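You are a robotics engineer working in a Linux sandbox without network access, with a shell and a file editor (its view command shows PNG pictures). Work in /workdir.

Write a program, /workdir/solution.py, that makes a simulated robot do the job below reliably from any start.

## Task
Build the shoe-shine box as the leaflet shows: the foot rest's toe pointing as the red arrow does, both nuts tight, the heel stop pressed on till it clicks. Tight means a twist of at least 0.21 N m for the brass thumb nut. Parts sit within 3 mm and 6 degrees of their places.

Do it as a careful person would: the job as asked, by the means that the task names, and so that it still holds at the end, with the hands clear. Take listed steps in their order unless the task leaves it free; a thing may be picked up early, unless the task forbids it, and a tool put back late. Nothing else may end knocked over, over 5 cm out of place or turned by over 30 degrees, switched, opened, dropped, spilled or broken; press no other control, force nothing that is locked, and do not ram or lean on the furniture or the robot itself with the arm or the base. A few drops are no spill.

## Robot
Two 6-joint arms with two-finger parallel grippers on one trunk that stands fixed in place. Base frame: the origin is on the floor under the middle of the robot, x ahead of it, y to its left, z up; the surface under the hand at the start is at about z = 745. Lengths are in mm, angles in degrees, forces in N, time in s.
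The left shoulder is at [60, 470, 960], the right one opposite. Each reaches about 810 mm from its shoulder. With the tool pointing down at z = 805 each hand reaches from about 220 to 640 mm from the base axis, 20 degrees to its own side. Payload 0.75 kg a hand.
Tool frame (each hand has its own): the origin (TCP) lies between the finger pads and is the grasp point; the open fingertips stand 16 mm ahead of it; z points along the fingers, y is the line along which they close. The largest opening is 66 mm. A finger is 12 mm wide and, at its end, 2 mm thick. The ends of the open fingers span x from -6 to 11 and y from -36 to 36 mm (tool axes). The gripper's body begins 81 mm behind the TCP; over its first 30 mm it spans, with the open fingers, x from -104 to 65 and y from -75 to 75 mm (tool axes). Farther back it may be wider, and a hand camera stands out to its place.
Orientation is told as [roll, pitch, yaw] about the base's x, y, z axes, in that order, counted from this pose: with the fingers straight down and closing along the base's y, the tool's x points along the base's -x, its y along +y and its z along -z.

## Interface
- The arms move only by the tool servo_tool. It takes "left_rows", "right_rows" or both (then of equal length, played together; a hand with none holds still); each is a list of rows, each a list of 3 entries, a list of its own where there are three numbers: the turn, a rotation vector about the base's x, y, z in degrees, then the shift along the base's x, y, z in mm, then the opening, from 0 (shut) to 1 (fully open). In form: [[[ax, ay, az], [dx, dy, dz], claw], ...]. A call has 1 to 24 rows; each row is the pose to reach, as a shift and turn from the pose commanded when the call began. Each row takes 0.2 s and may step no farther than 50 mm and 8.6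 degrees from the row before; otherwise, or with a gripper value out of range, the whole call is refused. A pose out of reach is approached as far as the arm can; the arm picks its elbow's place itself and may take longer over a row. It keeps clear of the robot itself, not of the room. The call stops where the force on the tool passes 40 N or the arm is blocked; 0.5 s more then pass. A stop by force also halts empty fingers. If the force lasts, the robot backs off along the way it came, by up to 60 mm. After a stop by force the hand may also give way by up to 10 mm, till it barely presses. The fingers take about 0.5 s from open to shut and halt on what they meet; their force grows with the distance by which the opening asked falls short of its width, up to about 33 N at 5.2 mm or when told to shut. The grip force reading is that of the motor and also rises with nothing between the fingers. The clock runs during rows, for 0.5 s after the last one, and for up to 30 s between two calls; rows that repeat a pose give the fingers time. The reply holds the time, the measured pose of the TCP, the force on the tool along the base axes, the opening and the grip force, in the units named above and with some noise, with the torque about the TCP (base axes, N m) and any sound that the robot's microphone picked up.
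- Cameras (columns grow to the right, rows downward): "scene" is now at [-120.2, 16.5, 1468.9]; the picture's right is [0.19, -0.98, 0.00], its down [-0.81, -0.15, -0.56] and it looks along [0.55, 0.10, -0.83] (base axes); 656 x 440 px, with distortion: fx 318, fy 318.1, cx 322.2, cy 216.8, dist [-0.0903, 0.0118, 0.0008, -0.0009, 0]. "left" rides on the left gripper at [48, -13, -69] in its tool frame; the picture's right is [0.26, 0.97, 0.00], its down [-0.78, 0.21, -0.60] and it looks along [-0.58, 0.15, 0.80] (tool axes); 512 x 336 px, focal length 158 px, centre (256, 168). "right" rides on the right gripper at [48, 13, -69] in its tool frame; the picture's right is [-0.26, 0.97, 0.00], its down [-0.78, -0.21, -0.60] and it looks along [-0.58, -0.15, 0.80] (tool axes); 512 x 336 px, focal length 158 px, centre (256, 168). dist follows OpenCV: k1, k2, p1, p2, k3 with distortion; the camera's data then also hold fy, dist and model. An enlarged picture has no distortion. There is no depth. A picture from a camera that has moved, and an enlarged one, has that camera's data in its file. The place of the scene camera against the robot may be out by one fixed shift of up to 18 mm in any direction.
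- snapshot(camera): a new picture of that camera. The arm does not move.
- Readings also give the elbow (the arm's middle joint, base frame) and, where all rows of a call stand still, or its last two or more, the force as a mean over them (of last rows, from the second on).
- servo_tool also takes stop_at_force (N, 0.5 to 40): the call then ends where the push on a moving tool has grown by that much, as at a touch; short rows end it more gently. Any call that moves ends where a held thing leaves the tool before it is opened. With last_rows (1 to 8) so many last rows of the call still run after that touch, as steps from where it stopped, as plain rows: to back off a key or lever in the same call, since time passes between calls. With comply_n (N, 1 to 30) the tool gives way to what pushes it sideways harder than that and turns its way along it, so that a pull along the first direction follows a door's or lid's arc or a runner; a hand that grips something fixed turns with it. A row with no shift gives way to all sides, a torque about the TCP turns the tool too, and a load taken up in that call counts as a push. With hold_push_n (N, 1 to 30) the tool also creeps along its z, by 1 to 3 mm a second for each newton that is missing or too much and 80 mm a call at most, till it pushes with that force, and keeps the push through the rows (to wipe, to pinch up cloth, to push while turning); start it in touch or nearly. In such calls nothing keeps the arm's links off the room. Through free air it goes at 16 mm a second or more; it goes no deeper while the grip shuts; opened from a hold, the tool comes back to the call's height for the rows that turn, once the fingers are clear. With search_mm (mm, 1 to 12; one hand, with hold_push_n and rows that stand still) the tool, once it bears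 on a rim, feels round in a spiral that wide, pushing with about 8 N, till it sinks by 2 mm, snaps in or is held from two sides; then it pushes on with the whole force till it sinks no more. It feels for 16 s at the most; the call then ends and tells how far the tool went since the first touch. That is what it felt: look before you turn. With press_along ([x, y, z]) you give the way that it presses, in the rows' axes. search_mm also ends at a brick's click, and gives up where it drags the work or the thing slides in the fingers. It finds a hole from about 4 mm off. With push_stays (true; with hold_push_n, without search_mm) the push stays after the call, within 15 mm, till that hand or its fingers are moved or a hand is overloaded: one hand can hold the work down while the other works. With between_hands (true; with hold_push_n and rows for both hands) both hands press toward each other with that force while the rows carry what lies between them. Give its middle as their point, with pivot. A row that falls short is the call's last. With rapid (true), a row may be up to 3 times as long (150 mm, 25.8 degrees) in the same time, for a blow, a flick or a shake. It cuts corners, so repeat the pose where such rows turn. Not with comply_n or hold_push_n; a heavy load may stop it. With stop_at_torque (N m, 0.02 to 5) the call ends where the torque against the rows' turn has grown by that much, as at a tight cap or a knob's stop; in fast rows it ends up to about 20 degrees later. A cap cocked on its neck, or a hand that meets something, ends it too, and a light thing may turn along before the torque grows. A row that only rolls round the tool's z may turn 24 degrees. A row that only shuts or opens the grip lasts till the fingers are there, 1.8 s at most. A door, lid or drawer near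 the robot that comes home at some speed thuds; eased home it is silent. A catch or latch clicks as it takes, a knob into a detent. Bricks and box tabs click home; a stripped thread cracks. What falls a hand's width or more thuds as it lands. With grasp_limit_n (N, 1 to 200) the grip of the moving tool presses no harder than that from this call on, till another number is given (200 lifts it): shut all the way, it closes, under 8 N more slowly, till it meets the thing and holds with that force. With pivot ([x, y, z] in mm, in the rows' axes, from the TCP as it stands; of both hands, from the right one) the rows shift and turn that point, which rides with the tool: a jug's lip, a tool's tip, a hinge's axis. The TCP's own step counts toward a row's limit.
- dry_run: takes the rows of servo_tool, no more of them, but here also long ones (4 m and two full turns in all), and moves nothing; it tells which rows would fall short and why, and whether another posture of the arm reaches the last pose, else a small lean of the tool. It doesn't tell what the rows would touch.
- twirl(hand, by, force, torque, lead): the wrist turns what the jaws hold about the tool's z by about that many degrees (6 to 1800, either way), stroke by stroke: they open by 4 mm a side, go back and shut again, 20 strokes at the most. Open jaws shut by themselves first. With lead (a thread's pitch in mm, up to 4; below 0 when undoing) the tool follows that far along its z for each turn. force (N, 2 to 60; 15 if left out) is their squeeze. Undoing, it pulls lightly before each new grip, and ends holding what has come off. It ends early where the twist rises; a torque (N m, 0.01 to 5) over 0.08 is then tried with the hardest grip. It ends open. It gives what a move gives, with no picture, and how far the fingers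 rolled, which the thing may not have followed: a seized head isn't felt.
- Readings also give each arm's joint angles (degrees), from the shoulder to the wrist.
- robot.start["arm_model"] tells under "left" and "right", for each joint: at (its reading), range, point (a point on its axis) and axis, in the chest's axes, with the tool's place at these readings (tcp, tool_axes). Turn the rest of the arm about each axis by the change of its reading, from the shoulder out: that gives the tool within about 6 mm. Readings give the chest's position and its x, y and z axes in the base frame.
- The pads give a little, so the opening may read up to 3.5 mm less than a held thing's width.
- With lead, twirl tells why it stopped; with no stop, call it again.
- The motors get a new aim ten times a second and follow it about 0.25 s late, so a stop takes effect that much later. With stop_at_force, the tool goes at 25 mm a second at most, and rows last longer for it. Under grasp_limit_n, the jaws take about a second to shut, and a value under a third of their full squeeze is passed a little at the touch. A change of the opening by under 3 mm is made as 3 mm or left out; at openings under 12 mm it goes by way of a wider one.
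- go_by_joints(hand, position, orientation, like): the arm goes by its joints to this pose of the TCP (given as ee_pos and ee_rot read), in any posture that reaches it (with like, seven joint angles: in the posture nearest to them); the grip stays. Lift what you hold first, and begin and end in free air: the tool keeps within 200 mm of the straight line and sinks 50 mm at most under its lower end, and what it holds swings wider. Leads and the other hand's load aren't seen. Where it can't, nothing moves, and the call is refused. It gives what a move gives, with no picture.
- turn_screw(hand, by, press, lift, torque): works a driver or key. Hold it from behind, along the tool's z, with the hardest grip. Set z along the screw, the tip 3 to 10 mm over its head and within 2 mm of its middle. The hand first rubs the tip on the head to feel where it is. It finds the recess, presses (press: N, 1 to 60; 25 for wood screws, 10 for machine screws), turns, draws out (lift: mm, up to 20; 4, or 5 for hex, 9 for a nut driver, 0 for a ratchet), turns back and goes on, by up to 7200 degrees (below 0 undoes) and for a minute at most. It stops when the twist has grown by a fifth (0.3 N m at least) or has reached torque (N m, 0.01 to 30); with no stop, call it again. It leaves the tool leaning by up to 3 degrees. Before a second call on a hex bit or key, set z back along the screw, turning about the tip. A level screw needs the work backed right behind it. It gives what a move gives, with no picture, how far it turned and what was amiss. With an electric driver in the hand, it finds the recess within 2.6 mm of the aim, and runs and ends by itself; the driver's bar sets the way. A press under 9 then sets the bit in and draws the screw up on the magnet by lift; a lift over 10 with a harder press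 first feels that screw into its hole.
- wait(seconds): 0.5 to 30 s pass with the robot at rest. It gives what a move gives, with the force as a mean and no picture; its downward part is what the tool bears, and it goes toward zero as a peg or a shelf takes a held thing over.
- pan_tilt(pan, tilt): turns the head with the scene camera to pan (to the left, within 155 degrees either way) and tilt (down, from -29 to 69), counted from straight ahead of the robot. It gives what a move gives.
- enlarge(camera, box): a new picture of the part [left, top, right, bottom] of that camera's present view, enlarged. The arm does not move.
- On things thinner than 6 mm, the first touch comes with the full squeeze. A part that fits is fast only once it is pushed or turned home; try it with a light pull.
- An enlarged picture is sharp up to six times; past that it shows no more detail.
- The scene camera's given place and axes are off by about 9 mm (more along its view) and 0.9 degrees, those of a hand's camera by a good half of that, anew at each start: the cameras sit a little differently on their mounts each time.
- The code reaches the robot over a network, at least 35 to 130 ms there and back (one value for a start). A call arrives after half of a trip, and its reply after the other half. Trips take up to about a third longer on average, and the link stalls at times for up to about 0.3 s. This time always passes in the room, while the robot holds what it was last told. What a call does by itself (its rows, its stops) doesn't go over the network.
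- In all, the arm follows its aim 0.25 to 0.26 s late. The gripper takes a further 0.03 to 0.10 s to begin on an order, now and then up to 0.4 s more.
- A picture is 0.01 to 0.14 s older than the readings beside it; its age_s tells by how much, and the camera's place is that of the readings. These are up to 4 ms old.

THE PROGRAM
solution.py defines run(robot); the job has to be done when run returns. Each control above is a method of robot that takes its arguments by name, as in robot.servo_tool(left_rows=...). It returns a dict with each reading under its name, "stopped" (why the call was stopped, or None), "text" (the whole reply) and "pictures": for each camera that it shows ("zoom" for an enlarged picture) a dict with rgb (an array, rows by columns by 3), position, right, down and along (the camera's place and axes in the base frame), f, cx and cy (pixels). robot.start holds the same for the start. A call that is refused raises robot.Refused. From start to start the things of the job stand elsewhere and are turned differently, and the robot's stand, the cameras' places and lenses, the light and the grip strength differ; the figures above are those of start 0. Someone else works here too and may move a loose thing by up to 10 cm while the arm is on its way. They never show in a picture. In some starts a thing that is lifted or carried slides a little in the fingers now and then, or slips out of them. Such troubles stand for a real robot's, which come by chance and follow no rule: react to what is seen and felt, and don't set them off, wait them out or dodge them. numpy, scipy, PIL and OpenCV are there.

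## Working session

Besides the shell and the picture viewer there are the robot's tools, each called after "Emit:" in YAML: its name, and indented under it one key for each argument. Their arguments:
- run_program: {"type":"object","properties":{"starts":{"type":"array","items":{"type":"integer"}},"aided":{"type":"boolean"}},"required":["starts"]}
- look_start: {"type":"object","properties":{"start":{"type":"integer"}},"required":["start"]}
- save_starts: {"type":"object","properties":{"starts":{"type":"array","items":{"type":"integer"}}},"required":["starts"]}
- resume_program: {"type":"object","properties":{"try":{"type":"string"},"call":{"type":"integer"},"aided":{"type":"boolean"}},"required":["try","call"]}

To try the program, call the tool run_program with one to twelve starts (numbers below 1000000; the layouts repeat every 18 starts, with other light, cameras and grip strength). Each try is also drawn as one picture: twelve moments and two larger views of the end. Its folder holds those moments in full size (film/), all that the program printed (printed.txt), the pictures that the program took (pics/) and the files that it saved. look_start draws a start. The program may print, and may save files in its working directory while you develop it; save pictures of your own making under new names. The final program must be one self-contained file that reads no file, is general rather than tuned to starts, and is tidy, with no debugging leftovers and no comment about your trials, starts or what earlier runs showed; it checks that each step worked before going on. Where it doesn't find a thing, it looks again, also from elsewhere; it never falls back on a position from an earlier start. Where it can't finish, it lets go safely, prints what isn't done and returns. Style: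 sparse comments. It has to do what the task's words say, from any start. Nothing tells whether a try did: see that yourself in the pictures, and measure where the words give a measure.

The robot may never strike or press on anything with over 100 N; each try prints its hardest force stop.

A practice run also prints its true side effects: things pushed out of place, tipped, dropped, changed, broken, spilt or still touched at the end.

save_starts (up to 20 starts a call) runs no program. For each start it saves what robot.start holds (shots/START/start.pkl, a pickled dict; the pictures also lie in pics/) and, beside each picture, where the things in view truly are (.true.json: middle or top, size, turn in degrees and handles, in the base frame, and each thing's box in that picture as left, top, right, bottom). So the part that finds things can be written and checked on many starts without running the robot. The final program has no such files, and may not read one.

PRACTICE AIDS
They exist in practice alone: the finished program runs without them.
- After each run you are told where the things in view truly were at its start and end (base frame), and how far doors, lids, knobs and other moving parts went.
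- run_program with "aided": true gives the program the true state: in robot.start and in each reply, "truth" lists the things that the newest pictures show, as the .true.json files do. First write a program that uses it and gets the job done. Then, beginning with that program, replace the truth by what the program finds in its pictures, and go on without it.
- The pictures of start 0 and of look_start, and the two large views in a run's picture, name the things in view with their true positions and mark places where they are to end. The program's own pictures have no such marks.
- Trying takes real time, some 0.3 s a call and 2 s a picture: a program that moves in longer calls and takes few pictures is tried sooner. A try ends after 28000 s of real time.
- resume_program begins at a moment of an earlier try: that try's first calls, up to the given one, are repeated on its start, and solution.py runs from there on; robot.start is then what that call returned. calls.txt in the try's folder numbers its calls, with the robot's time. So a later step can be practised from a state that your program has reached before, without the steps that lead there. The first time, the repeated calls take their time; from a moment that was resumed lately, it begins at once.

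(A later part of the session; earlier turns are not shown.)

```bash
cd /workdir && ls -la && ls src x runs
```

```text
total 68
drwxr-xr-x  9 agent agent 4096 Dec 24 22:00 .
drwxr-xr-x 22 root  root  4096 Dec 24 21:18 ..
-rw-r--r--  1 agent agent  851 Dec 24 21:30 L.py
-rw-r--r--  1 agent agent  537 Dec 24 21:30 m.py
drwxr-xr-x  2 agent agent 4096 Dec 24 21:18 pics
drwxr-xr-x 27 agent agent 4096 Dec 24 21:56 runs
drwxr-xr-x 20 agent agent 4096 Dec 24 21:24 shots
-rw-r--r--  1 agent agent 7277 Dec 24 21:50 solution.py
drwxr-xr-x  2 agent agent 4096 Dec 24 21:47 src
drwxr-xr-x  3 agent agent 4096 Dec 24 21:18 start0
-rw-r--r--  1 agent agent  820 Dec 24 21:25 t1.py
-rw-r--r--  1 agent agent  957 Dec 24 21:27 t2.py
-rw-r--r--  1 agent agent 2088 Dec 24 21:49 t3.py
drwxr-xr-x  2 agent agent 4096 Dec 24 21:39 v
drwxr-xr-x  2 agent agent 4096 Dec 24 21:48 x
runs:
002_start0
003_start0
003_start1
003_start12
003_start7
004_start0
005_start0
006_start0
006_start1
006_start10
006_start11
006_start2
006_start3
006_start4
006_start5
006_start6
006_start7
006_start8
006_start9
007_start12
007_start13
007_start14
007_start15
007_start16
007_start17

src:
a_geom.py
c_vision.py

x:
core0.py
dv.py
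pm.py
rect.py
```

```bash
cd /workdir && cat src/a_geom.py src/c_vision.py
```

```text
"""Builds the shoe-shine box. Lengths are in mm, angles in radians."""
import itertools

import cv2
import numpy as np
from numpy.linalg import inv, norm
from scipy.linalg import block_diag
from scipy.spatial import ConvexHull
from scipy.spatial.transform import Rotation

cv2.setNumThreads(1)
DEG = np.pi / 180
TABLE_Z = 745.0
UP = np.array([0.0, 0.0, 1.0])
DOWN = np.diag([-1.0, 1.0, -1.0])


# ---------------------------------------------------------------- geometry

def rot_x(a):
    c, s = np.cos(a), np.sin(a)
    return np.array([[1, 0, 0], [0, c, -s], [0, s, c]])


def rot_y(a):
    c, s = np.cos(a), np.sin(a)
    return np.array([[c, 0, s], [0, 1, 0], [-s, 0, c]])


def rot_z(a):
    c, s = np.cos(a), np.sin(a)
    return np.array([[c, -s, 0], [s, c, 0], [0, 0, 1]])


def pose(p=(0, 0, 0), R=None):
    M = np.eye(4)
    M[:3, 3] = p
    if R is not None:
        M[:3, :3] = R
    return M


def flat(x, y, z=0.0, yaw=0.0):
    return pose((x, y, z), rot_z(yaw))


def raised(M, dz):
    return pose((0, 0, dz)) @ M


def apply(M, points):
    return np.asarray(points) @ M[:3, :3].T + M[:3, 3]


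def rotvec(R):
    return Rotation.from_matrix(R).as_rotvec()


def rotmat(v):
    return cv2.Rodrigues(np.array(v, float))[0]


def twist(v):
    return pose(v[:3], rotmat(v[3:]))


def untwist(M):
    return np.r_[M[:3, 3], rotvec(M[:3, :3])]


def blend(A, B, s):
    return pose(A[:3, 3] + s * (B[:3, 3] - A[:3, 3]), rotmat(s * rotvec(B[:3, :3] @ A[:3, :3].T)) @ A[:3, :3])


def yaw_of(M):
    return np.arctan2(M[1, 0] - M[0, 1], M[0, 0] + M[1, 1])


def wrap(a, period=2 * np.pi):
    return (a + period / 2) % period - period / 2


def unit(v):
    return v / (norm(v, axis=-1, keepdims=True) + 1e-12)


def spread(shift, turn):
    """Six standard deviations from mm and degrees."""
    return np.r_[np.broadcast_to(shift, 3), np.broadcast_to(turn, 3) * DEG]


class Frame:
    def __init__(self, local, parent=None, model=None):
        self.local, self.parent, self.model = local, parent, model

    @property
    def world(self):
        return self.local if self.parent is None else self.parent.world @ self.local

    def chain(self):
        return [self] + (self.parent.chain() if self.parent else [])

    def attach(self, parent):
        world = self.world
        self.parent, self.local = parent, world if parent is None else inv(parent.world) @ world


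class Model:
    """A union of convex solids, each given as (corner points, material)."""

    def __init__(self, *solids, step=1.0):
        planes, owner, edges, self.faces = [], [], [], []
        for k, (points, _) in enumerate(solids):
            hull = ConvexHull(points)
            _, first, face = np.unique(hull.equations.round(4) + 0.0, axis=0, return_index=True, return_inverse=True)
            face = face.ravel()
            for i, j in zip(*np.nonzero(face[:, None] < face[hull.neighbors])):
                a, b = points[np.delete(hull.simplices[i], j)]
                n = int(np.ceil(norm(b - a) / step))
                sides = hull.equations[[i, hull.neighbors[i, j]], :3].ravel()
                edges.append(np.c_[a + np.outer(np.arange(n) + 0.5, (b - a) / n), np.tile(np.r_[(b - a) / n, sides], (n, 1))])
            planes.append(hull.equations[first])
            owner += [k] * len(first)
        self.planes, self.owner = np.vstack(planes), np.array(owner)
        self.first = np.searchsorted(self.owner, np.arange(len(solids)))
        self.material = np.array([m for _, m in solids])
        self.points, self.steps, self.side_a, self.side_b = np.split(np.vstack(edges), 4, axis=1)
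        self.smooth = (self.side_a * self.side_b).sum(1) > np.cos(24 * DEG)
        self.corners = np.vstack([p for p, _ in solids])
        self.low, self.high = self.corners.min(0), self.corners.max(0)
        self.centre = (self.low + self.high) / 2
        self.radius = norm(self.corners - self.centre, axis=1).max()

    def cast(self, origin, rays):
        """Distance along each ray to the first hit, and the plane that is hit."""
        slope = rays @ self.planes[:, :3].T
        slope[slope == 0] = 1e-12
        t = -(self.planes[:, :3] @ origin + self.planes[:, 3]) / slope
        inward = np.where(slope < 0, t, -np.inf)
        enter = np.maximum.reduceat(inward, self.first, axis=1)
        leave = np.minimum.reduceat(np.where(slope > 0, t, np.inf), self.first, axis=1)
        enter[(enter > leave) | (enter < 0)] = np.inf
        solid = enter.argmin(1)
        return enter.min(1), np.where(self.owner == solid[:, None], inward, -np.inf).argmax(1)

    def distance(self, points):
        """A lower bound on the distance of each point; negative inside."""
        d = points @ self.planes[:, :3].T + self.planes[:, 3]
        return np.maximum.reduceat(d, self.first, axis=-1).min(-1)


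def slab(outline, z0, z1, material):
    return np.array([(x, y, z) for x, y in outline for z in (z0, z1)], float), material


def box(x, y, z, material):
    """Each of x, y, z is a (low, high) pair or a width about zero."""
    spans = [(-s / 2, s / 2) if np.isscalar(s) else s for s in (x, y, z)]
    return np.array(list(itertools.product(*spans)), float), material


def lathe(x, y, profile, material, sides=24):
    a = np.arange(sides) * 2 * np.pi / sides
    return np.vstack([np.c_[x + r * np.cos(a), y + r * np.sin(a), np.full(sides, z)] for r, z in profile]), material


def disc(x, y, diameter, z, material):
    return lathe(x, y, [(diameter / 2, z - 0.1), (diameter / 2, z + 0.02)], material)


def rounded(length, width, radius):
    a = np.linspace(0, np.pi / 2, 6)
    return [(sx * (length / 2 - radius + radius * np.cos(t)), sy * (width / 2 - radius + radius * np.sin(t)))
            for sx in (-1, 1) for sy in (-1, 1) for t in a]


# ---------------------------------------------------------------- fitting models to pictures

class View:
    """An undistorted picture, the frame of its camera and what may hide things in it."""

    def __init__(self, picture, frame, blockers=()):
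        self.frame, self.blockers = frame, list(blockers)
        self.f, self.centre = picture["f"], np.array([picture["cx"], picture["cy"]]) - 0.5
        self.rgb = cv2.GaussianBlur(picture["rgb"].astype(np.float32), (0, 0), 0.8)
        self.size = np.array(self.rgb.shape[1::-1])
        self.cloth = None

    def project(self, p):
        return self.centre + self.f * p[..., :2] / np.maximum(p[..., 2:], 1.0)

    def pixels(self, points):
        return self.project(apply(inv(self.frame.world), points))

    def holds(self, uv, margin=0):
        return ((uv >= margin) & (uv <= self.size - 1 - margin)).all(-1)

    def rays(self, uv):
        return unit(np.c_[(uv - self.centre) / self.f, np.ones(len(uv))]) @ self.frame.world[:3, :3].T

    def colours(self, uv, image=None):
        uv = uv.astype(np.float32)
        return cv2.remap(self.rgb if image is None else image, uv[..., 0], uv[..., 1], cv2.INTER_LINEAR,
                         borderMode=cv2.BORDER_REPLICATE)

    def trace(self, uv, things):
        """Distance, material and surface normal of what each pixel shows."""
        eye, rays = self.frame.world[:3, 3], self.rays(uv)
        depth = (eye[2] - TABLE_Z + 2) / np.maximum(-rays[:, 2], 1e-3)
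        material, normal = np.full(len(uv), CLOTH), np.tile(UP, (len(uv), 1))
        for thing in itertools.chain(things, self.blockers):
            M, model = thing.world, thing.model
            to_centre = apply(M, model.centre) - eye
            near = np.nonzero(to_centre @ to_centre - np.maximum(rays @ to_centre, 0) ** 2 < model.radius ** 2)[0]
            if len(near):
                t, plane = model.cast((eye - M[:3, 3]) @ M[:3, :3], rays[near] @ M[:3, :3])
                hit = t < depth[near]
                near, plane = near[hit], plane[hit]
                depth[near], material[near] = t[hit], model.material[model.owner[plane]]
                normal[near] = model.planes[plane, :3] @ M[:3, :3].T
        return depth, material, normal


def tone(rgb):
    """Two hue coordinates and the brightness, all logarithmic."""
    c = np.log(rgb + 6.0)
    return np.stack([c[..., 0] - c[..., 1], c[..., 2] - c[..., 1], c.mean(-1)], -1)


def likeness(view, rgb, material):
    """From 0 to 1: how well the colours suit the materials, judged against the table's cloth."""
    if view.cloth is None:
        return np.ones(rgb.shape[:-1])
    d = tone(rgb) - view.cloth - TONE_MEAN[material]
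    return np.exp(-0.5 * (np.einsum("...i,...ij->...j", d, TONE_WHITEN[material]) ** 2).sum(-1))


class Edges:
    """Points on a thing's visible edges and how much each place along their normals looks like that edge."""

    def __init__(self, view, thing, things, reach, most=350):
        self.view, self.thing, self.reach, self.count = view, thing, reach, 0
        model, M = thing.model, inv(view.frame.world) @ thing.world
        to_eye = inv(M)[:3, 3] - model.points
        front_a, front_b = (to_eye * model.side_a).sum(1) > 0, (to_eye * model.side_b).sum(1) > 0
        i = np.nonzero(np.where(model.smooth, front_a != front_b, front_a | front_b))[0]
        p = apply(M, model.points[i])
        uv = view.project(p)
        step = view.project(p + model.steps[i] @ M[:3, :3].T) - uv
        length = norm(step, axis=1) * (view.holds(uv, 5) & (p[:, 2] > 20))
        keep = np.diff(np.cumsum(length) // max(3.0, length.sum() / (3 * most)), prepend=0) > 0
        if not keep.any():
            return
        i, p, uv, along = i[keep], p[keep], uv[keep], unit(step[keep])
        across = along[:, ::-1] * [1, -1]
        things = [thing] + [t for t in things if t is not thing]
        depth, material, normal = view.trace(np.vstack([uv, uv - 2.5 * across, uv + 2.5 * across]), things)
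        material, normal = material.reshape(3, -1)[1:], normal.reshape(3, -1, 3)[1:]
        keep = (depth[:len(uv)] > norm(p, axis=1) - 0.4) & (material != ROBOT).all(0)
        keep &= (material[0] != material[1]) | ((normal[0] * normal[1]).sum(1) < 0.8)
        keep = np.nonzero(keep)[0]
        keep = keep[::len(keep) // most + 1]
        self.count = len(keep)
        if self.count:
            self.index, self.p, self.uv, self.across = i[keep], p[keep], uv[keep], across[keep]
            self.material, self.normal = material[:, keep], normal[:, keep]
            self.search(along[keep])

    def search(self, along):
        view, offsets = self.view, np.arange(-self.reach - 3, self.reach + 4)
        grid = self.uv[:, None] + offsets[:, None] * self.across[:, None]
        rgb = sum(view.colours(grid + s * along[:, None]) for s in (-2, 0, 2)) / 3
        slope = norm(rgb[:, 2:] - rgb[:, :-2], axis=2)
        lo, mid, hi = slope[:, 1:-3], slope[:, 2:-2], slope[:, 3:-1]
        before, after = rgb[:, :-6], rgb[:, 6:]
        contrast = norm(after - before, axis=2) / (0.06 * np.minimum(before, after).mean(2) + 7)
        score = ((mid >= lo) & (mid > hi) & view.holds(grid[:, 3:-3], 2)) * contrast ** 3 / (1 + contrast ** 3)
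        score *= np.minimum(mid / (0.25 * norm(after - before, axis=2) + 1e-6), 1) ** 2
        for side, rgb in enumerate((before, after)):
            material = self.material[side][:, None]
            floor = np.where(material == CLOTH, 0.3, 0.1)
            score *= floor + (1 - floor) * likeness(view, rgb, material) ** 0.25
        rise = self.normal[1, :, 2] - self.normal[0, :, 2]
        lit = (self.material[0] == self.material[1]) & (abs(rise) > 0.7)
        score[lit[:, None] & ((after - before).sum(2) * rise[:, None] < 0)] *= 0.2
        best, rows = np.argsort(-score, axis=1)[:, :4], np.arange(self.count)[:, None]
        self.weight = score[rows, best]
        self.offset = best - self.reach + np.clip(0.5 * (hi - lo) / np.maximum(2 * mid - lo - hi, 1e-6), -0.5, 0.5)[rows, best]

    def jacobian(self, frames):
        view, p = self.view, self.p
        camera = view.frame.world
        pull = np.c_[self.across, -(self.across * p[:, :2]).sum(1) / p[:, 2]] * (view.f / p[:, 2:])
        columns = []
        for frame in frames:
            sign = (frame in self.thing.chain()) - (frame in view.frame.chain())
            M = inv(frame.world) @ camera
            force = sign * pull @ M[:3, :3].T
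            columns += [force, np.cross(apply(M, p), force)]
        return np.hstack(columns)

    def support(self, within=1.3):
        """Number of points that have their edge where the model puts it."""
        return (self.weight * np.exp(-0.5 * (self.offset / within) ** 2)).max(1).sum() if self.count else 0.0

    def share(self, within=1.3):
        return self.support(within) / max(self.count, 12)


def settle(J, offset, weight, info, pull, x, widths):
    """Robust least squares, narrowing in on the edge candidates."""
    for width in widths:
        w = weight * np.exp(-0.5 * ((offset - (J @ x)[:, None]) / width) ** 2)
        total = w.sum(1)
        trust = total / (total + 0.1) / max(width, 2.0) ** 2
        H = (J.T * trust) @ J + info
        x = np.linalg.solve(H, J.T @ (trust * (w * offset).sum(1) / (total + 1e-9)) + pull)
    return x, H, np.log1p(w.max(1) / 0.1).sum()


def fit(pairs, free, things=(), reach=None, rounds=(6, 4)):
    """Moves the free frames until the models lie on the pictures' edges.

    pairs: (view, thing); free: frame -> six standard deviations or a covariance, in its own axes.
    Returns the edges of each pair and the covariance of the frames.
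    """
    frames = list(free)
    prior = [frame.local for frame in frames]
    cov = block_diag(*[np.diag(s ** 2) if s.ndim == 1 else s for s in free.values()]) + 1e-12 * np.eye(6 * len(frames))
    H = info = inv(cov)
    for k, span in enumerate(((reach,) if reach else ()) + rounds):
        edges = [e for e in (Edges(view, thing, things, span) for view, thing in pairs) if e.count]
        if not edges:
            break
        J = np.vstack([e.jacobian(frames) for e in edges])
        offset, weight = np.vstack([e.offset for e in edges]), np.vstack([e.weight for e in edges])
        away = np.concatenate([untwist(inv(M) @ frame.local) for M, frame in zip(prior, frames)])
        starts, widths = [np.zeros(len(info))], [2.5, 2, 1.5, 1.2, 1.2]
        if reach and k == 0:
            trials = np.random.default_rng(0).standard_normal((1500, len(info))) @ np.linalg.cholesky(cov).T
            some = slice(None, None, len(J) // 250 + 1)
            width = max(reach / 9, 2.0)
            miss = (offset[some] - (trials @ J[some].T)[..., None]).astype(np.float32) / width
            votes = (weight[some].astype(np.float32) / (1 + miss * miss) ** 2).max(2).sum(1)
            starts += list(trials[np.argsort(-votes)[:7]])
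            widths = [width * 1.3, width, width, width * 0.7, 2.5, 2, 2, 1.5]
        results = [settle(J, offset, weight, info, -info @ away, x, widths) for x in starts]
        x, H, _ = max(results, key=lambda r: r[2] - 3 * (r[0] + away) @ info @ (r[0] + away))
        for frame, v in zip(frames, x.reshape(-1, 6)):
            frame.local = frame.local @ twist(v)
    return [Edges(view, thing, things, 4) for view, thing in pairs], inv(H)
```

```bash
cd /workdir && cat x/core0.py x/pm.py x/dv.py L.py; cat solution.py | tail -120
```

```text
import time, pickle
import numpy as np, cv2
from scipy.spatial.transform import Rotation as Ro
np.set_printoptions(precision=2,suppress=True,linewidth=170)
D=np.pi/180
SH={'left':np.array([60.,470,960]),'right':np.array([60.,-470,960])}
SG={'left':np.array([-1,1,1,-1,1,-1.]),'right':np.ones(6)}
DOWN=np.diag([-1.,1,-1])
def rz(a): c,s=np.cos(a),np.sin(a); return np.array([[c,-s,0],[s,c,0],[0,0,1]])
def ry(a): c,s=np.cos(a),np.sin(a); return np.array([[c,0,s],[0,1,0],[-s,0,c]])
def rx(a): c,s=np.cos(a),np.sin(a); return np.array([[1,0,0],[0,c,-s],[0,s,c]])
def T(R=np.eye(3),p=(0,0,0)):
    M=np.eye(4);M[:3,:3]=R;M[:3,3]=p;return M
inv=np.linalg.inv
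def rv(R): return Ro.from_matrix(R).as_rotvec()
def er(v): return Ro.from_rotvec(v).as_matrix()
def fk(h,q):
    R=rz(q[0])@ry(q[1]);e=SH[h]+R@[59.5,0,300];R=R@ry(q[2]);w=e+R[:,2]*300
    R=R@rz(q[3])@ry(q[4])@rz(q[5]);return T(R,w+R[:,2]*199.75)
def ik(h,M,flip=False):
    w=M[:3,3]-M[:3,2]*199.75-SH[h];q0=np.arctan2(w[1],w[0]);r=np.hypot(w[0],w[1]);L=np.hypot(59.5,300);b=np.arctan2(59.5,300)
    d=np.hypot(r,w[2]);c=(d*d-L*L-300**2)/(2*L*300)
    if abs(c)>1: return None
    e=np.arccos(c);q1=np.arctan2(r,w[2])-np.arctan2(300*np.sin(e),L+300*c)-b;q2=e+b
    R=(rz(q0)@ry(q1+q2)).T@M[:3,:3];s=-1 if flip else 1
    return np.array([q0,q1,q2,np.arctan2(s*R[1,2],s*R[0,2]),s*np.arccos(np.clip(R[2,2],-1,1)),np.arctan2(s*R[2,1],-s*R[2,0])])
def pose(p,yaw=0,tilt=0,spin=0): return T(rz(yaw*D)@ry(-tilt*D)@DOWN@rz(spin*D),p)
class Bot:
    def __init__(s,robot):
        s.r=robot;s.last=robot.start;s.cmd={h:s.tcp(h) for h in SH};s.grip={h:1. for h in SH};s.log=[]
    def tcp(s,h): return T(Ro.from_euler('xyz',s.last[h+'_ee_rot'],degrees=True).as_matrix()@DOWN,s.last[h+'_ee_pos'])
    def q(s,h): return np.delete(s.last[h+'_joint angles'],2)*D*SG[h]
    def rows(s,h,Ms,grip=None,**kw):
        if grip is not None: s.grip[h]=grip
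        for i in range(0,len(Ms),24):
            c=s.cmd[h];ch=Ms[i:i+24]
            rows=[[(rv(M[:3,:3]@c[:3,:3].T)/D).tolist(),(M[:3,3]-c[:3,3]).tolist(),s.grip[h]] for M in ch]
            s.last=s.r.servo_tool(**{h+'_rows':rows},**kw);s.cmd[h]=ch[-1]
            if s.last['stopped']: print('STOP',s.last['stopped']);s.cmd[h]=s.tcp(h);break
        return s.last
    def line(s,h,M,step=40,hold=1,**kw):
        c=s.cmd[h];v=rv(M[:3,:3]@c[:3,:3].T);d=M[:3,3]-c[:3,3]
        n=int(max(1,np.ceil(np.linalg.norm(d)/step),np.ceil(np.linalg.norm(v)/D/7)))
        return s.rows(h,[T(er(v*k/n)@c[:3,:3],c[:3,3]+d*k/n) for k in range(1,n+1)]+[M]*hold,**kw)
    def joint(s,h,M,**kw):
        a=ik(h,s.cmd[h]);b=ik(h,M)
        n=int(np.ceil(max(np.abs(b-a).max()/D/4,1)))
        while True:
            Ms=[s.cmd[h]]+[fk(h,a+(b-a)*k/n) for k in range(1,n+1)]
            if all(np.linalg.norm(A[:3,3]-B[:3,3])<45 and np.linalg.norm(rv(A[:3,:3]@B[:3,:3].T))<8*D for A,B in zip(Ms,Ms[1:])): break
            n+=1
        return s.rows(h,Ms[1:]+[M],**kw)
    def err(s,h):
        a=s.tcp(h);c=s.cmd[h];return np.r_[a[:3,3]-c[:3,3],rv(a[:3,:3]@c[:3,:3].T)/D]
    def show(s,h,tag=''):
        print(tag,'t',s.last['time'],'pos',s.tcp(h)[:3,3],'err',s.err(h),'dq',(s.q(h)-ik(h,s.cmd[h]))/D,'F',s.last[h+'_wrist_force'],'w',s.last[h+'_grip_width'])
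    def snap(s,cam,box=None,tag=''):
        r=s.r.snapshot(camera=cam) if box is None else s.r.enlarge(camera=cam,box=[int(x) for x in box])
        p=list(r['pictures'].values())[0]
        s.log.append(dict(cam=cam,box=box,tag=tag,pic={k:v for k,v in p.items() if k!='rgb'},read={k:v for k,v in s.last.items() if k not in('pictures','text')},cmd=dict(s.cmd),keys=list(r)))
        return p
    def save(s): pickle.dump(s.log,open('log.pkl','wb'))
    def park(s):
        for h,g in(('left',1),('right',-1)):
            M=s.cmd[h].copy();M[2,3]=1060;s.line(h,M)
            s.joint(h,pose([200,g*700,1060],yaw=g*59))
def camT(h):
    s=1 if h=='left' else -1
    r=np.array([.2565*s,.9665,0]);a=np.array([-.578,.1535*s,.8015]);a/=np.linalg.norm(a);r-=a*(r@a);r/=np.linalg.norm(r)
    return T(np.c_[r,np.cross(a,r),a],[48,-13*s,-69])
def look(b,h,P,half,tag=''):
    C=b.tcp(h)@camT(h);p=inv(C)@np.r_[P,1];u=256+157.8*p[0]/p[2];v=168+157.8*p[1]/p[2];w=max(28,157.8*half/p[2]*1.15+12)
    w=min(w,168);W=w*512/336;u=np.clip(u,W,512-W);v=np.clip(v,w,336-w)
    return b.snap(h,[u-W,v-w,u+W,v+w],tag)
def view(b,h,P,half,yaw,tilt,spin,dist,tag='',ahead=.25):
    R=pose([0,0,0],yaw,tilt,spin)[:3,:3];d=R@np.array([-ahead,0,1]);d/=np.linalg.norm(d)
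    M=T(R,np.array(P)-d*dist-R@camT(h)[:3,3]);q=ik(h,M)
    if q is None or abs(q[5])>170*D or q[2]<5*D or abs(q[4])>120*D or q[1]>68*D: print('skip',tag,yaw,tilt,spin);return
    b.joint(h,M);return look(b,h,P,half,tag)
# parametric models for measuring
CLOTH,PINE,WALNUT,RED,BRASS,BLACK,STEEL,HOLE,BIRCH,ROBOT=range(10)
PM={}
def pm(**d):
    def w(f): PM[f.__name__]=(f,d);return f
    return w
@pm(h=18.,r=8.,sx=112.,sy=66.,s=16.4,rx=112.,rr=2.9,top=143.,ax0=40.7,ax1=60.,ay=-86.2,aw=8.7)
def floor(h,r,sx,sy,s,rx,rr,top,ax0,ax1,ay,aw):
    return [slab(rounded(280,190,r),0,h,PINE)]+[box((a*sx-s/2,a*sx+s/2),(b*sy-s/2,b*sy+s/2),(h-.1,h+.02),HOLE) for a in(-1,1) for b in(-1,1)]+[lathe(a*rx,0,[(rr,h),(rr,top)],STEEL,16) for a in(-1,1)]+[slab([(ax0,ay-aw),(ax0,ay+aw),(ax1,ay)],h-.1,h+.02,RED)]
@pm(t=15.6,th=13.,top=98.,g0=3.9,g1=11.1,gd=7.,pr=4.,pc=3.1,pz=107.5)
def post(t,th,top,g0,g1,gd,pr,pc,pz):
    z=(th,top)
    return [box(t,t,(0,th),WALNUT),box((-14,g0),(-14,g0),z,WALNUT),box((-gd,14),(-gd,14),z,WALNUT),box((g1,14),(-14,-gd),z,WALNUT),box((-14,-gd),(g1,14),z,WALNUT),lathe(0,0,[(pr,top),(pr,pz),(pc,110)],PINE)]
@pm(L=209.,h=55.,nw=7.,nd=14.)
def side(L,h,nw,nd): return [box(L,6,(0,h-nd),RED),box((-L/2,-nw/2),6,(h-nd,h),RED),box((nw/2,L/2),6,(h-nd,h),RED)]
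@pm(L=117.,h=83.)
def end(L,h): return [box(L,6,(0,h),RED)]
@pm(L=163.,l=140.,h=55.,e=41.)
def divider(L,l,h,e): return [box(l,6,(0,e),PINE),box(L,6,(e,h),PINE)]
@pm(r=3.,y=66.,d=9.,c=7.,h=14.)
def rail(r,y,d,c,h): return [slab(rounded(28,160,r),0,h,WALNUT),disc(0,y,d,h,HOLE),disc(0,-y,d,h,HOLE),disc(0,0,c,h,HOLE)]
@pm(r=6.,h=12.,x=112.,d=7.,px=45.,pr=4.5,pz=23.,pc=3.8,top=25.)
def bridge(r,h,x,d,px,pr,pz,pc,top): return [slab(rounded(256,40,r),0,h,PINE),disc(x,0,d,h,HOLE),disc(-x,0,d,h,HOLE)]+[lathe(a*px,0,[(pr,h),(pr,pz),(pc,top)],PINE) for a in(-1,1)]
@pm(r0=14.,z1=14.,r2=11.,z2=19.,r3=13.,z3=24.,h=34.,pr=4.5,pz=43.,pc=3.5,top=45.)
def pillar(r0,z1,r2,z2,r3,z3,h,pr,pz,pc,top): return [lathe(0,0,[(r0,0),(r0,z1),(r2,z2)],WALNUT),lathe(0,0,[(r2,z2),(r3,z3),(r3,h)],WALNUT),lathe(0,0,[(pr,h),(pr,pz),(pc,top)],PINE)]
@pm(rc=8.,zc=4.,r=14.5,h=16.,d=6.5)
def nut(rc,zc,r,h,d): return [lathe(0,0,[(rc,0),(rc,zc)],BRASS),lathe(0,0,[(r,zc),(r,h)],BRASS),disc(0,0,d,h,HOLE)]
@pm(a=16.,b=34.,h=20.,r=3.)
def heel(a,b,h,r): return [slab(rounded(a,b,r),0,h,BLACK)]
def mk(n,**k): f,d=PM[n];return Model(*f(**{**d,**k}))
@pm(h=12.,x0=-95.,w0=21.5,x1=45.,w1=29.7,x2=100.,w2=17.,d=10.6,px=-78.,py=10.,pr=2.5,s0=-22.,s1=63.,sw=3.,sl=17.,top=22.)
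def rest(h,x0,w0,x1,w1,x2,w2,d,px,py,pr,s0,s1,sw,sl,top):
    half=[(x0,w0-10),(x0+.9,w0-6),(x0+3,w0-2.6),(x0+6,w0-.6),(x0+10,w0+.5),(x1-7,w1),(x1,w1-.1),(x1+7,w1-1.2),(x2-10,w2+1.8),(x2-5.5,w2),(x2-2.3,w2-3.3),(x2-.5,w2-7),(x2,w2-11)]
    return [slab(half+[(x,-y) for x,y in half],0,h,PINE),disc(45,0,d,h,HOLE),disc(-45,0,d,h,HOLE)]+[lathe(px,a*py,[(pr,h),(pr,top)],STEEL,16) for a in(-1,1)]+[box((x-sw,x+sw),2*sl,(h-.1,h+.02),BLACK) for x in [s0+12*k for k in range(5)]+[s1,s1+12]]
exec(open('/workdir/x/rect.py').read())
np.set_printoptions(precision=2,suppress=True,linewidth=170)
exec(open('/workdir/x/pm.py').read())
exec(open('/workdir/src/c_vision.py').read())
def viewof(l,frame=None):
    return View({**l['pic'],'rgb':cv2.imread(l['f'])[:,:,::-1]},frame or Frame(camof(l)))
def draw(v,es,s=1):
    o=cv2.resize((255*(np.clip(v.rgb[:,:,::-1],0,255)/255)**.75).astype('u1'),None,fx=s,fy=s,interpolation=cv2.INTER_CUBIC)
    for e in es:
        if e.view is v and e.count:
            g=(e.weight*np.exp(-.5*(e.offset/1.3)**2)).max(1)
            for u,k in zip(e.uv,g): cv2.circle(o,tuple(np.round(((u+.5)*s-.5)*16).astype(int)),8,(0,255,0) if k>.3 else (0,0,255),-1,cv2.LINE_8,4)
    return o
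def owners(solids,step=1.0):
    out=[];base=0
    for points,_ in solids:
        hull=ConvexHull(points);_,first,face=np.unique(hull.equations.round(4)+0.0,axis=0,return_index=True,return_inverse=True);face=face.ravel()
        for i,j in zip(*np.nonzero(face[:,None]<face[hull.neighbors])):
            ia,ib=np.delete(hull.simplices[i],j);n=int(np.ceil(norm(points[ib]-points[ia])/step))
            out+= [(base+ia,base+ib,(k+.5)/n) for k in range(n)]
        base+=len(points)
    return np.array(out)
def tune(parts,views,free,fixed=(),sig=1.5,its=(8,6,5,4,4,4),others=()):
    # parts: list of (name, frame)
    names=sorted({n for n,_ in parts});keys=[(n,k) for n in names for k in PM[n][1] if (n,k) not in fixed and k not in fixed]
    frames=list(free);prior=[f.local for f in frames]
    for R in its:
        dP={}
        for n in names:
            f,d=PM[n];S=f(**d);m=Model(*S);ow=owners(S);ia,ib,fr=ow[:,0].astype(int),ow[:,1].astype(int),ow[:,2:]
            for nn,F in parts:
                if nn==n: F.model=m
            for k in d:
                c=(np.vstack([p for p,_ in f(**{**d,k:d[k]+.01})])-m.corners)/.01;dP[n,k]=c[ia]*(1-fr)+c[ib]*fr
        things=[F for _,F in parts]+list(others);Js=[];es=[]
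        for v in views:
            for n,F in parts:
                e=Edges(v,F,things,R,most=700)
                if not e.count or e.share(R/2)<.25: continue
                M=inv(v.frame.world)@F.world;p=e.p;pull=np.c_[e.across,-(e.across*p[:,:2]).sum(1)/p[:,2]]*(v.f/p[:,2:])@M[:3,:3]
                Js.append(np.c_[e.jacobian(frames),np.array([(pull*dP[nn,k][e.index]).sum(1) if nn==n else np.zeros(e.count) for nn,k in keys]).T]);es.append(e)
        J=np.vstack(Js);s=np.r_[np.concatenate(list(free.values()))+1e-6,np.full(len(keys),sig)];info=np.diag(1/s**2)
        away=np.r_[np.concatenate([untwist(inv(M)@f.local) for M,f in zip(prior,frames)]),np.zeros(len(keys))]
        x,H,_=settle(J,np.vstack([e.offset for e in es]),np.vstack([e.weight for e in es]),info,-info@away,np.zeros(len(s)),[R/2,R/2,R/3,R/4,R/4])
        for f,vv in zip(frames,x[:6*len(frames)].reshape(-1,6)): f.local=f.local@twist(vv)
        for (n,k),dx in zip(keys,x[6*len(frames):]): PM[n][1][k]+=dx
    sd=np.sqrt(np.diag(inv(H)))[6*len(frames):]
    for n in names: print(n,', '.join('%s=%.2f(%.2f)'%(k,PM[n][1][k],e) for (nn,k),e in zip(keys,sd) if nn==n))
    return es
def pre(l):
    v=viewof(l);C=v.frame.local.copy()
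    dp,dr={'left':([-4,0,0],[-.9,.6,1.9]),'right':([-6,1,1],[-.9,-1.9,1.2])}[l['cam']]
    v.frame.local=pose(C[:3,3]+dp,rotmat(np.array(dr)*DEG)@C[:3,:3]);return v
import pickle,glob,cv2,numpy as np,os
def load(run):
    d=glob.glob('/workdir/runs/'+run+'*')[0]
    L=pickle.load(open(d+'/log.pkl','rb'));fs=[f for f in sorted(glob.glob(d+'/pics/*.png'),key=lambda f:int(os.path.basename(f).split('_')[0])) if '/000_' not in f]
    assert len(fs)==len(L),(len(fs),len(L))
    for l,f in zip(L,fs): l['f']=f
    return L
def mont(ims,c,s=1,out='a'):
    ims=[cv2.imread(i) if isinstance(i,str) else i for i in ims]
    ims=[cv2.resize(i,None,fx=s,fy=s,interpolation=cv2.INTER_AREA if s<1 else cv2.INTER_CUBIC) for i in ims]
    H=max(i.shape[0] for i in ims);W=max(i.shape[1] for i in ims)
    ims=[cv2.copyMakeBorder(i,0,H-i.shape[0],0,W-i.shape[1],0) for i in ims]
    while len(ims)%c: ims.append(ims[0]*0)
    cv2.imwrite('/workdir/v/'+out+'.png',np.vstack([np.hstack(ims[i:i+c]) for i in range(0,len(ims),c)]))
import time, pickle
import numpy as np, cv2
from scipy.spatial.transform import Rotation as Ro
np.set_printoptions(precision=2,suppress=True,linewidth=170)
D=np.pi/180
SH={'left':np.array([60.,470,960]),'right':np.array([60.,-470,960])}
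SG={'left':np.array([-1,1,1,-1,1,-1.]),'right':np.ones(6)}
DOWN=np.diag([-1.,1,-1])
def rz(a): c,s=np.cos(a),np.sin(a); return np.array([[c,-s,0],[s,c,0],[0,0,1]])
def ry(a): c,s=np.cos(a),np.sin(a); return np.array([[c,0,s],[0,1,0],[-s,0,c]])
def rx(a): c,s=np.cos(a),np.sin(a); return np.array([[1,0,0],[0,c,-s],[0,s,c]])
def T(R=np.eye(3),p=(0,0,0)):
    M=np.eye(4);M[:3,:3]=R;M[:3,3]=p;return M
inv=np.linalg.inv
def rv(R): return Ro.from_matrix(R).as_rotvec()
def er(v): return Ro.from_rotvec(v).as_matrix()
def fk(h,q):
    R=rz(q[0])@ry(q[1]);e=SH[h]+R@[59.5,0,300];R=R@ry(q[2]);w=e+R[:,2]*300
    R=R@rz(q[3])@ry(q[4])@rz(q[5]);return T(R,w+R[:,2]*199.75)
def ik(h,M,flip=False):
    w=M[:3,3]-M[:3,2]*199.75-SH[h];q0=np.arctan2(w[1],w[0]);r=np.hypot(w[0],w[1]);L=np.hypot(59.5,300);b=np.arctan2(59.5,300)
    d=np.hypot(r,w[2]);c=(d*d-L*L-300**2)/(2*L*300)
    if abs(c)>1: return None
    e=np.arccos(c);q1=np.arctan2(r,w[2])-np.arctan2(300*np.sin(e),L+300*c)-b;q2=e+b
    R=(rz(q0)@ry(q1+q2)).T@M[:3,:3];s=-1 if flip else 1
    return np.array([q0,q1,q2,np.arctan2(s*R[1,2],s*R[0,2]),s*np.arccos(np.clip(R[2,2],-1,1)),np.arctan2(s*R[2,1],-s*R[2,0])])
def pose(p,yaw=0,tilt=0,spin=0): return T(rz(yaw*D)@ry(-tilt*D)@DOWN@rz(spin*D),p)
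class Bot:
    def __init__(s,robot):
        s.r=robot;s.last=robot.start;s.cmd={h:s.tcp(h) for h in SH};s.grip={h:1. for h in SH};s.log=[]
    def tcp(s,h): return T(Ro.from_euler('xyz',s.last[h+'_ee_rot'],degrees=True).as_matrix()@DOWN,s.last[h+'_ee_pos'])
    def q(s,h): return np.delete(s.last[h+'_joint angles'],2)*D*SG[h]
    def rows(s,h,Ms,grip=None,**kw):
        if grip is not None: s.grip[h]=grip
        for i in range(0,len(Ms),24):
            c=s.cmd[h];ch=Ms[i:i+24]
            rows=[[(rv(M[:3,:3]@c[:3,:3].T)/D).tolist(),(M[:3,3]-c[:3,3]).tolist(),s.grip[h]] for M in ch]
            s.last=s.r.servo_tool(**{h+'_rows':rows},**kw);s.cmd[h]=ch[-1]
            if s.last['stopped']: print('STOP',s.last['stopped']);s.cmd[h]=s.tcp(h);break
        return s.last
    def line(s,h,M,step=40,hold=1,**kw):
        c=s.cmd[h];v=rv(M[:3,:3]@c[:3,:3].T);d=M[:3,3]-c[:3,3]
        n=int(max(1,np.ceil(np.linalg.norm(d)/step),np.ceil(np.linalg.norm(v)/D/7)))
        return s.rows(h,[T(er(v*k/n)@c[:3,:3],c[:3,3]+d*k/n) for k in range(1,n+1)]+[M]*hold,**kw)
    def joint(s,h,M,**kw):
        a=ik(h,s.cmd[h]);b=ik(h,M)
        n=int(np.ceil(max(np.abs(b-a).max()/D/4,1)))
        while True:
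            Ms=[s.cmd[h]]+[fk(h,a+(b-a)*k/n) for k in range(1,n+1)]
            if all(np.linalg.norm(A[:3,3]-B[:3,3])<45 and np.linalg.norm(rv(A[:3,:3]@B[:3,:3].T))<8*D for A,B in zip(Ms,Ms[1:])): break
            n+=1
        return s.rows(h,Ms[1:]+[M],**kw)
    def err(s,h):
        a=s.tcp(h);c=s.cmd[h];return np.r_[a[:3,3]-c[:3,3],rv(a[:3,:3]@c[:3,:3].T)/D]
    def show(s,h,tag=''):
        print(tag,'t',s.last['time'],'pos',s.tcp(h)[:3,3],'err',s.err(h),'dq',(s.q(h)-ik(h,s.cmd[h]))/D,'F',s.last[h+'_wrist_force'],'w',s.last[h+'_grip_width'])
    def snap(s,cam,box=None,tag=''):
        r=s.r.snapshot(camera=cam) if box is None else s.r.enlarge(camera=cam,box=[int(x) for x in box])
        p=list(r['pictures'].values())[0]
        s.log.append(dict(cam=cam,box=box,tag=tag,pic={k:v for k,v in p.items() if k!='rgb'},read={k:v for k,v in s.last.items() if k not in('pictures','text')},cmd=dict(s.cmd),keys=list(r)))
        return p
    def save(s): pickle.dump(s.log,open('log.pkl','wb'))
    def park(s):
        for h,g in(('left',1),('right',-1)):
            M=s.cmd[h].copy();M[2,3]=1060;s.line(h,M)
            s.joint(h,pose([200,g*700,1060],yaw=g*59))
def camT(h):
    s=1 if h=='left' else -1
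    r=np.array([.2565*s,.9665,0]);a=np.array([-.578,.1535*s,.8015]);a/=np.linalg.norm(a);r-=a*(r@a);r/=np.linalg.norm(r)
    return T(np.c_[r,np.cross(a,r),a],[48,-13*s,-69])
def look(b,h,P,half,tag=''):
    C=b.tcp(h)@camT(h);p=inv(C)@np.r_[P,1];u=256+157.8*p[0]/p[2];v=168+157.8*p[1]/p[2];w=max(28,157.8*half/p[2]*1.15+12)
    w=min(w,168);W=w*512/336;u=np.clip(u,W,512-W);v=np.clip(v,w,336-w)
    return b.snap(h,[u-W,v-w,u+W,v+w],tag)
def view(b,h,P,half,yaw,tilt,spin,dist,tag='',ahead=.25):
    R=pose([0,0,0],yaw,tilt,spin)[:3,:3];d=R@np.array([-ahead,0,1]);d/=np.linalg.norm(d)
    M=T(R,np.array(P)-d*dist-R@camT(h)[:3,3]);q=ik(h,M)
    if q is None or abs(q[5])>170*D or q[2]<5*D or abs(q[4])>120*D or q[1]>68*D: print('skip',tag,yaw,tilt,spin);return
    b.joint(h,M);return look(b,h,P,half,tag)
def tile(p,lo,hi):
    P=np.array([[x,y,z] for x in(lo[0],hi[0]) for y in(lo[1],hi[1]) for z in(lo[2],hi[2])],float)
    c=(P-p['position'])@np.c_[p['right'],p['down'],p['along']]
    uv=cv2.projectPoints(c,np.zeros(3),np.zeros(3),np.array([[p['f'],0,p['cx']],[0,p['fy'],p['cy']],[0,0,1]]),np.array(p['dist'],float))[0][:,0]
    return np.r_[np.maximum(uv.min(0),0),np.minimum(uv.max(0),[656,440])]
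def run(robot):
    b=Bot(robot);fl=[t for t in robot.start['truth'] if 'floor' in t['name']][0];c=np.array(fl['centre'])*[1,1,0]+[0,0,763]
    b.park();robot.pan_tilt(pan=0,tilt=48)
    p=b.snap('scene',tag='all')
    for x in((230,540),(500,860)):
        for y in((-600,-170),(-200,250),(220,680)):
            b.snap('scene',tile(p,[x[0],y[0],745],[x[1],y[1],830]),'tile')
    rng=np.random.default_rng(int(c[0]))
    for h,g in(('left',1),('right',-1)):
        b.joint(h,pose([280,g*520,1020],-g*20))
        for w in (.4,.7,1.):
            b.rows(h,[b.cmd[h]]*3,grip=w);b.snap(h,[96,90,416,300],'finger')
        b.snap(h,tag='full')
        if h=='left':
            for P in([480,430,800],[720,400,800]):
                view(b,h,P,260,-5,20 if P[0]<600 else 35,0,330,'over')
        b.joint(h,pose([330,g*280,1040],-g*30))
        yaw=np.arctan2(c[1]-g*470,c[0]-60)/D;n=0
        for k in range(300):
            P=c+rng.uniform(-1,1,3)*[60,60,0];R=pose([0,0,0],yaw+rng.uniform(-30,30),rng.choice([0,0,10,25,40,55]),rng.uniform(-150,150) if n%2 else rng.uniform(-40,40))[:3,:3]
            d=R@np.array([-.25,0,1]);d/=np.linalg.norm(d);M=T(R,P-d*rng.uniform(260,380)-R@camT(h)[:3,3]);q=ik(h,M)
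            if q is None or abs(q[5])>165*D or q[2]<8*D or abs(q[4])>120*D or q[4]<25*D or abs(q[3])>70*D or M[2,3]<960 or M[0,3]>520: continue
            b.joint(h,M);look(b,h,c,190,'floor');n+=1
            if n%4==0:
                for s in(1,-1):
                    e=s*3*D*rng.choice([-1,1],6) if s==1 else -e
                    b.line(h,fk(h,q+e));b.line(h,M);look(b,h,c,190,'lash')
            if n==8: break
        if h=='left' and abs(c[0]-450)<2:
            P=np.array([260,130,1130.]);d=P-p['position'];d/=np.linalg.norm(d);z=np.cross(d,[0,0,1]);z/=np.linalg.norm(z)
            b.joint(h,pose(P+[30,0,0],-70,45))
            for x in(-d,np.cross(d,z),d):
                R=np.c_[x,np.cross(z,x),z];b.joint(h,T(R,P));b.snap('scene',tile(p,P+[-50,-20,-50],P+[50,120,50]),'side');b.snap('scene',tile(p,P+[-90,-20,-90],P+[90,300,90]),'side')
            b.joint(h,pose(P+[30,0,0],-70,45))
        b.joint(h,pose([200,g*700,1060],g*59))
    b.save()
```

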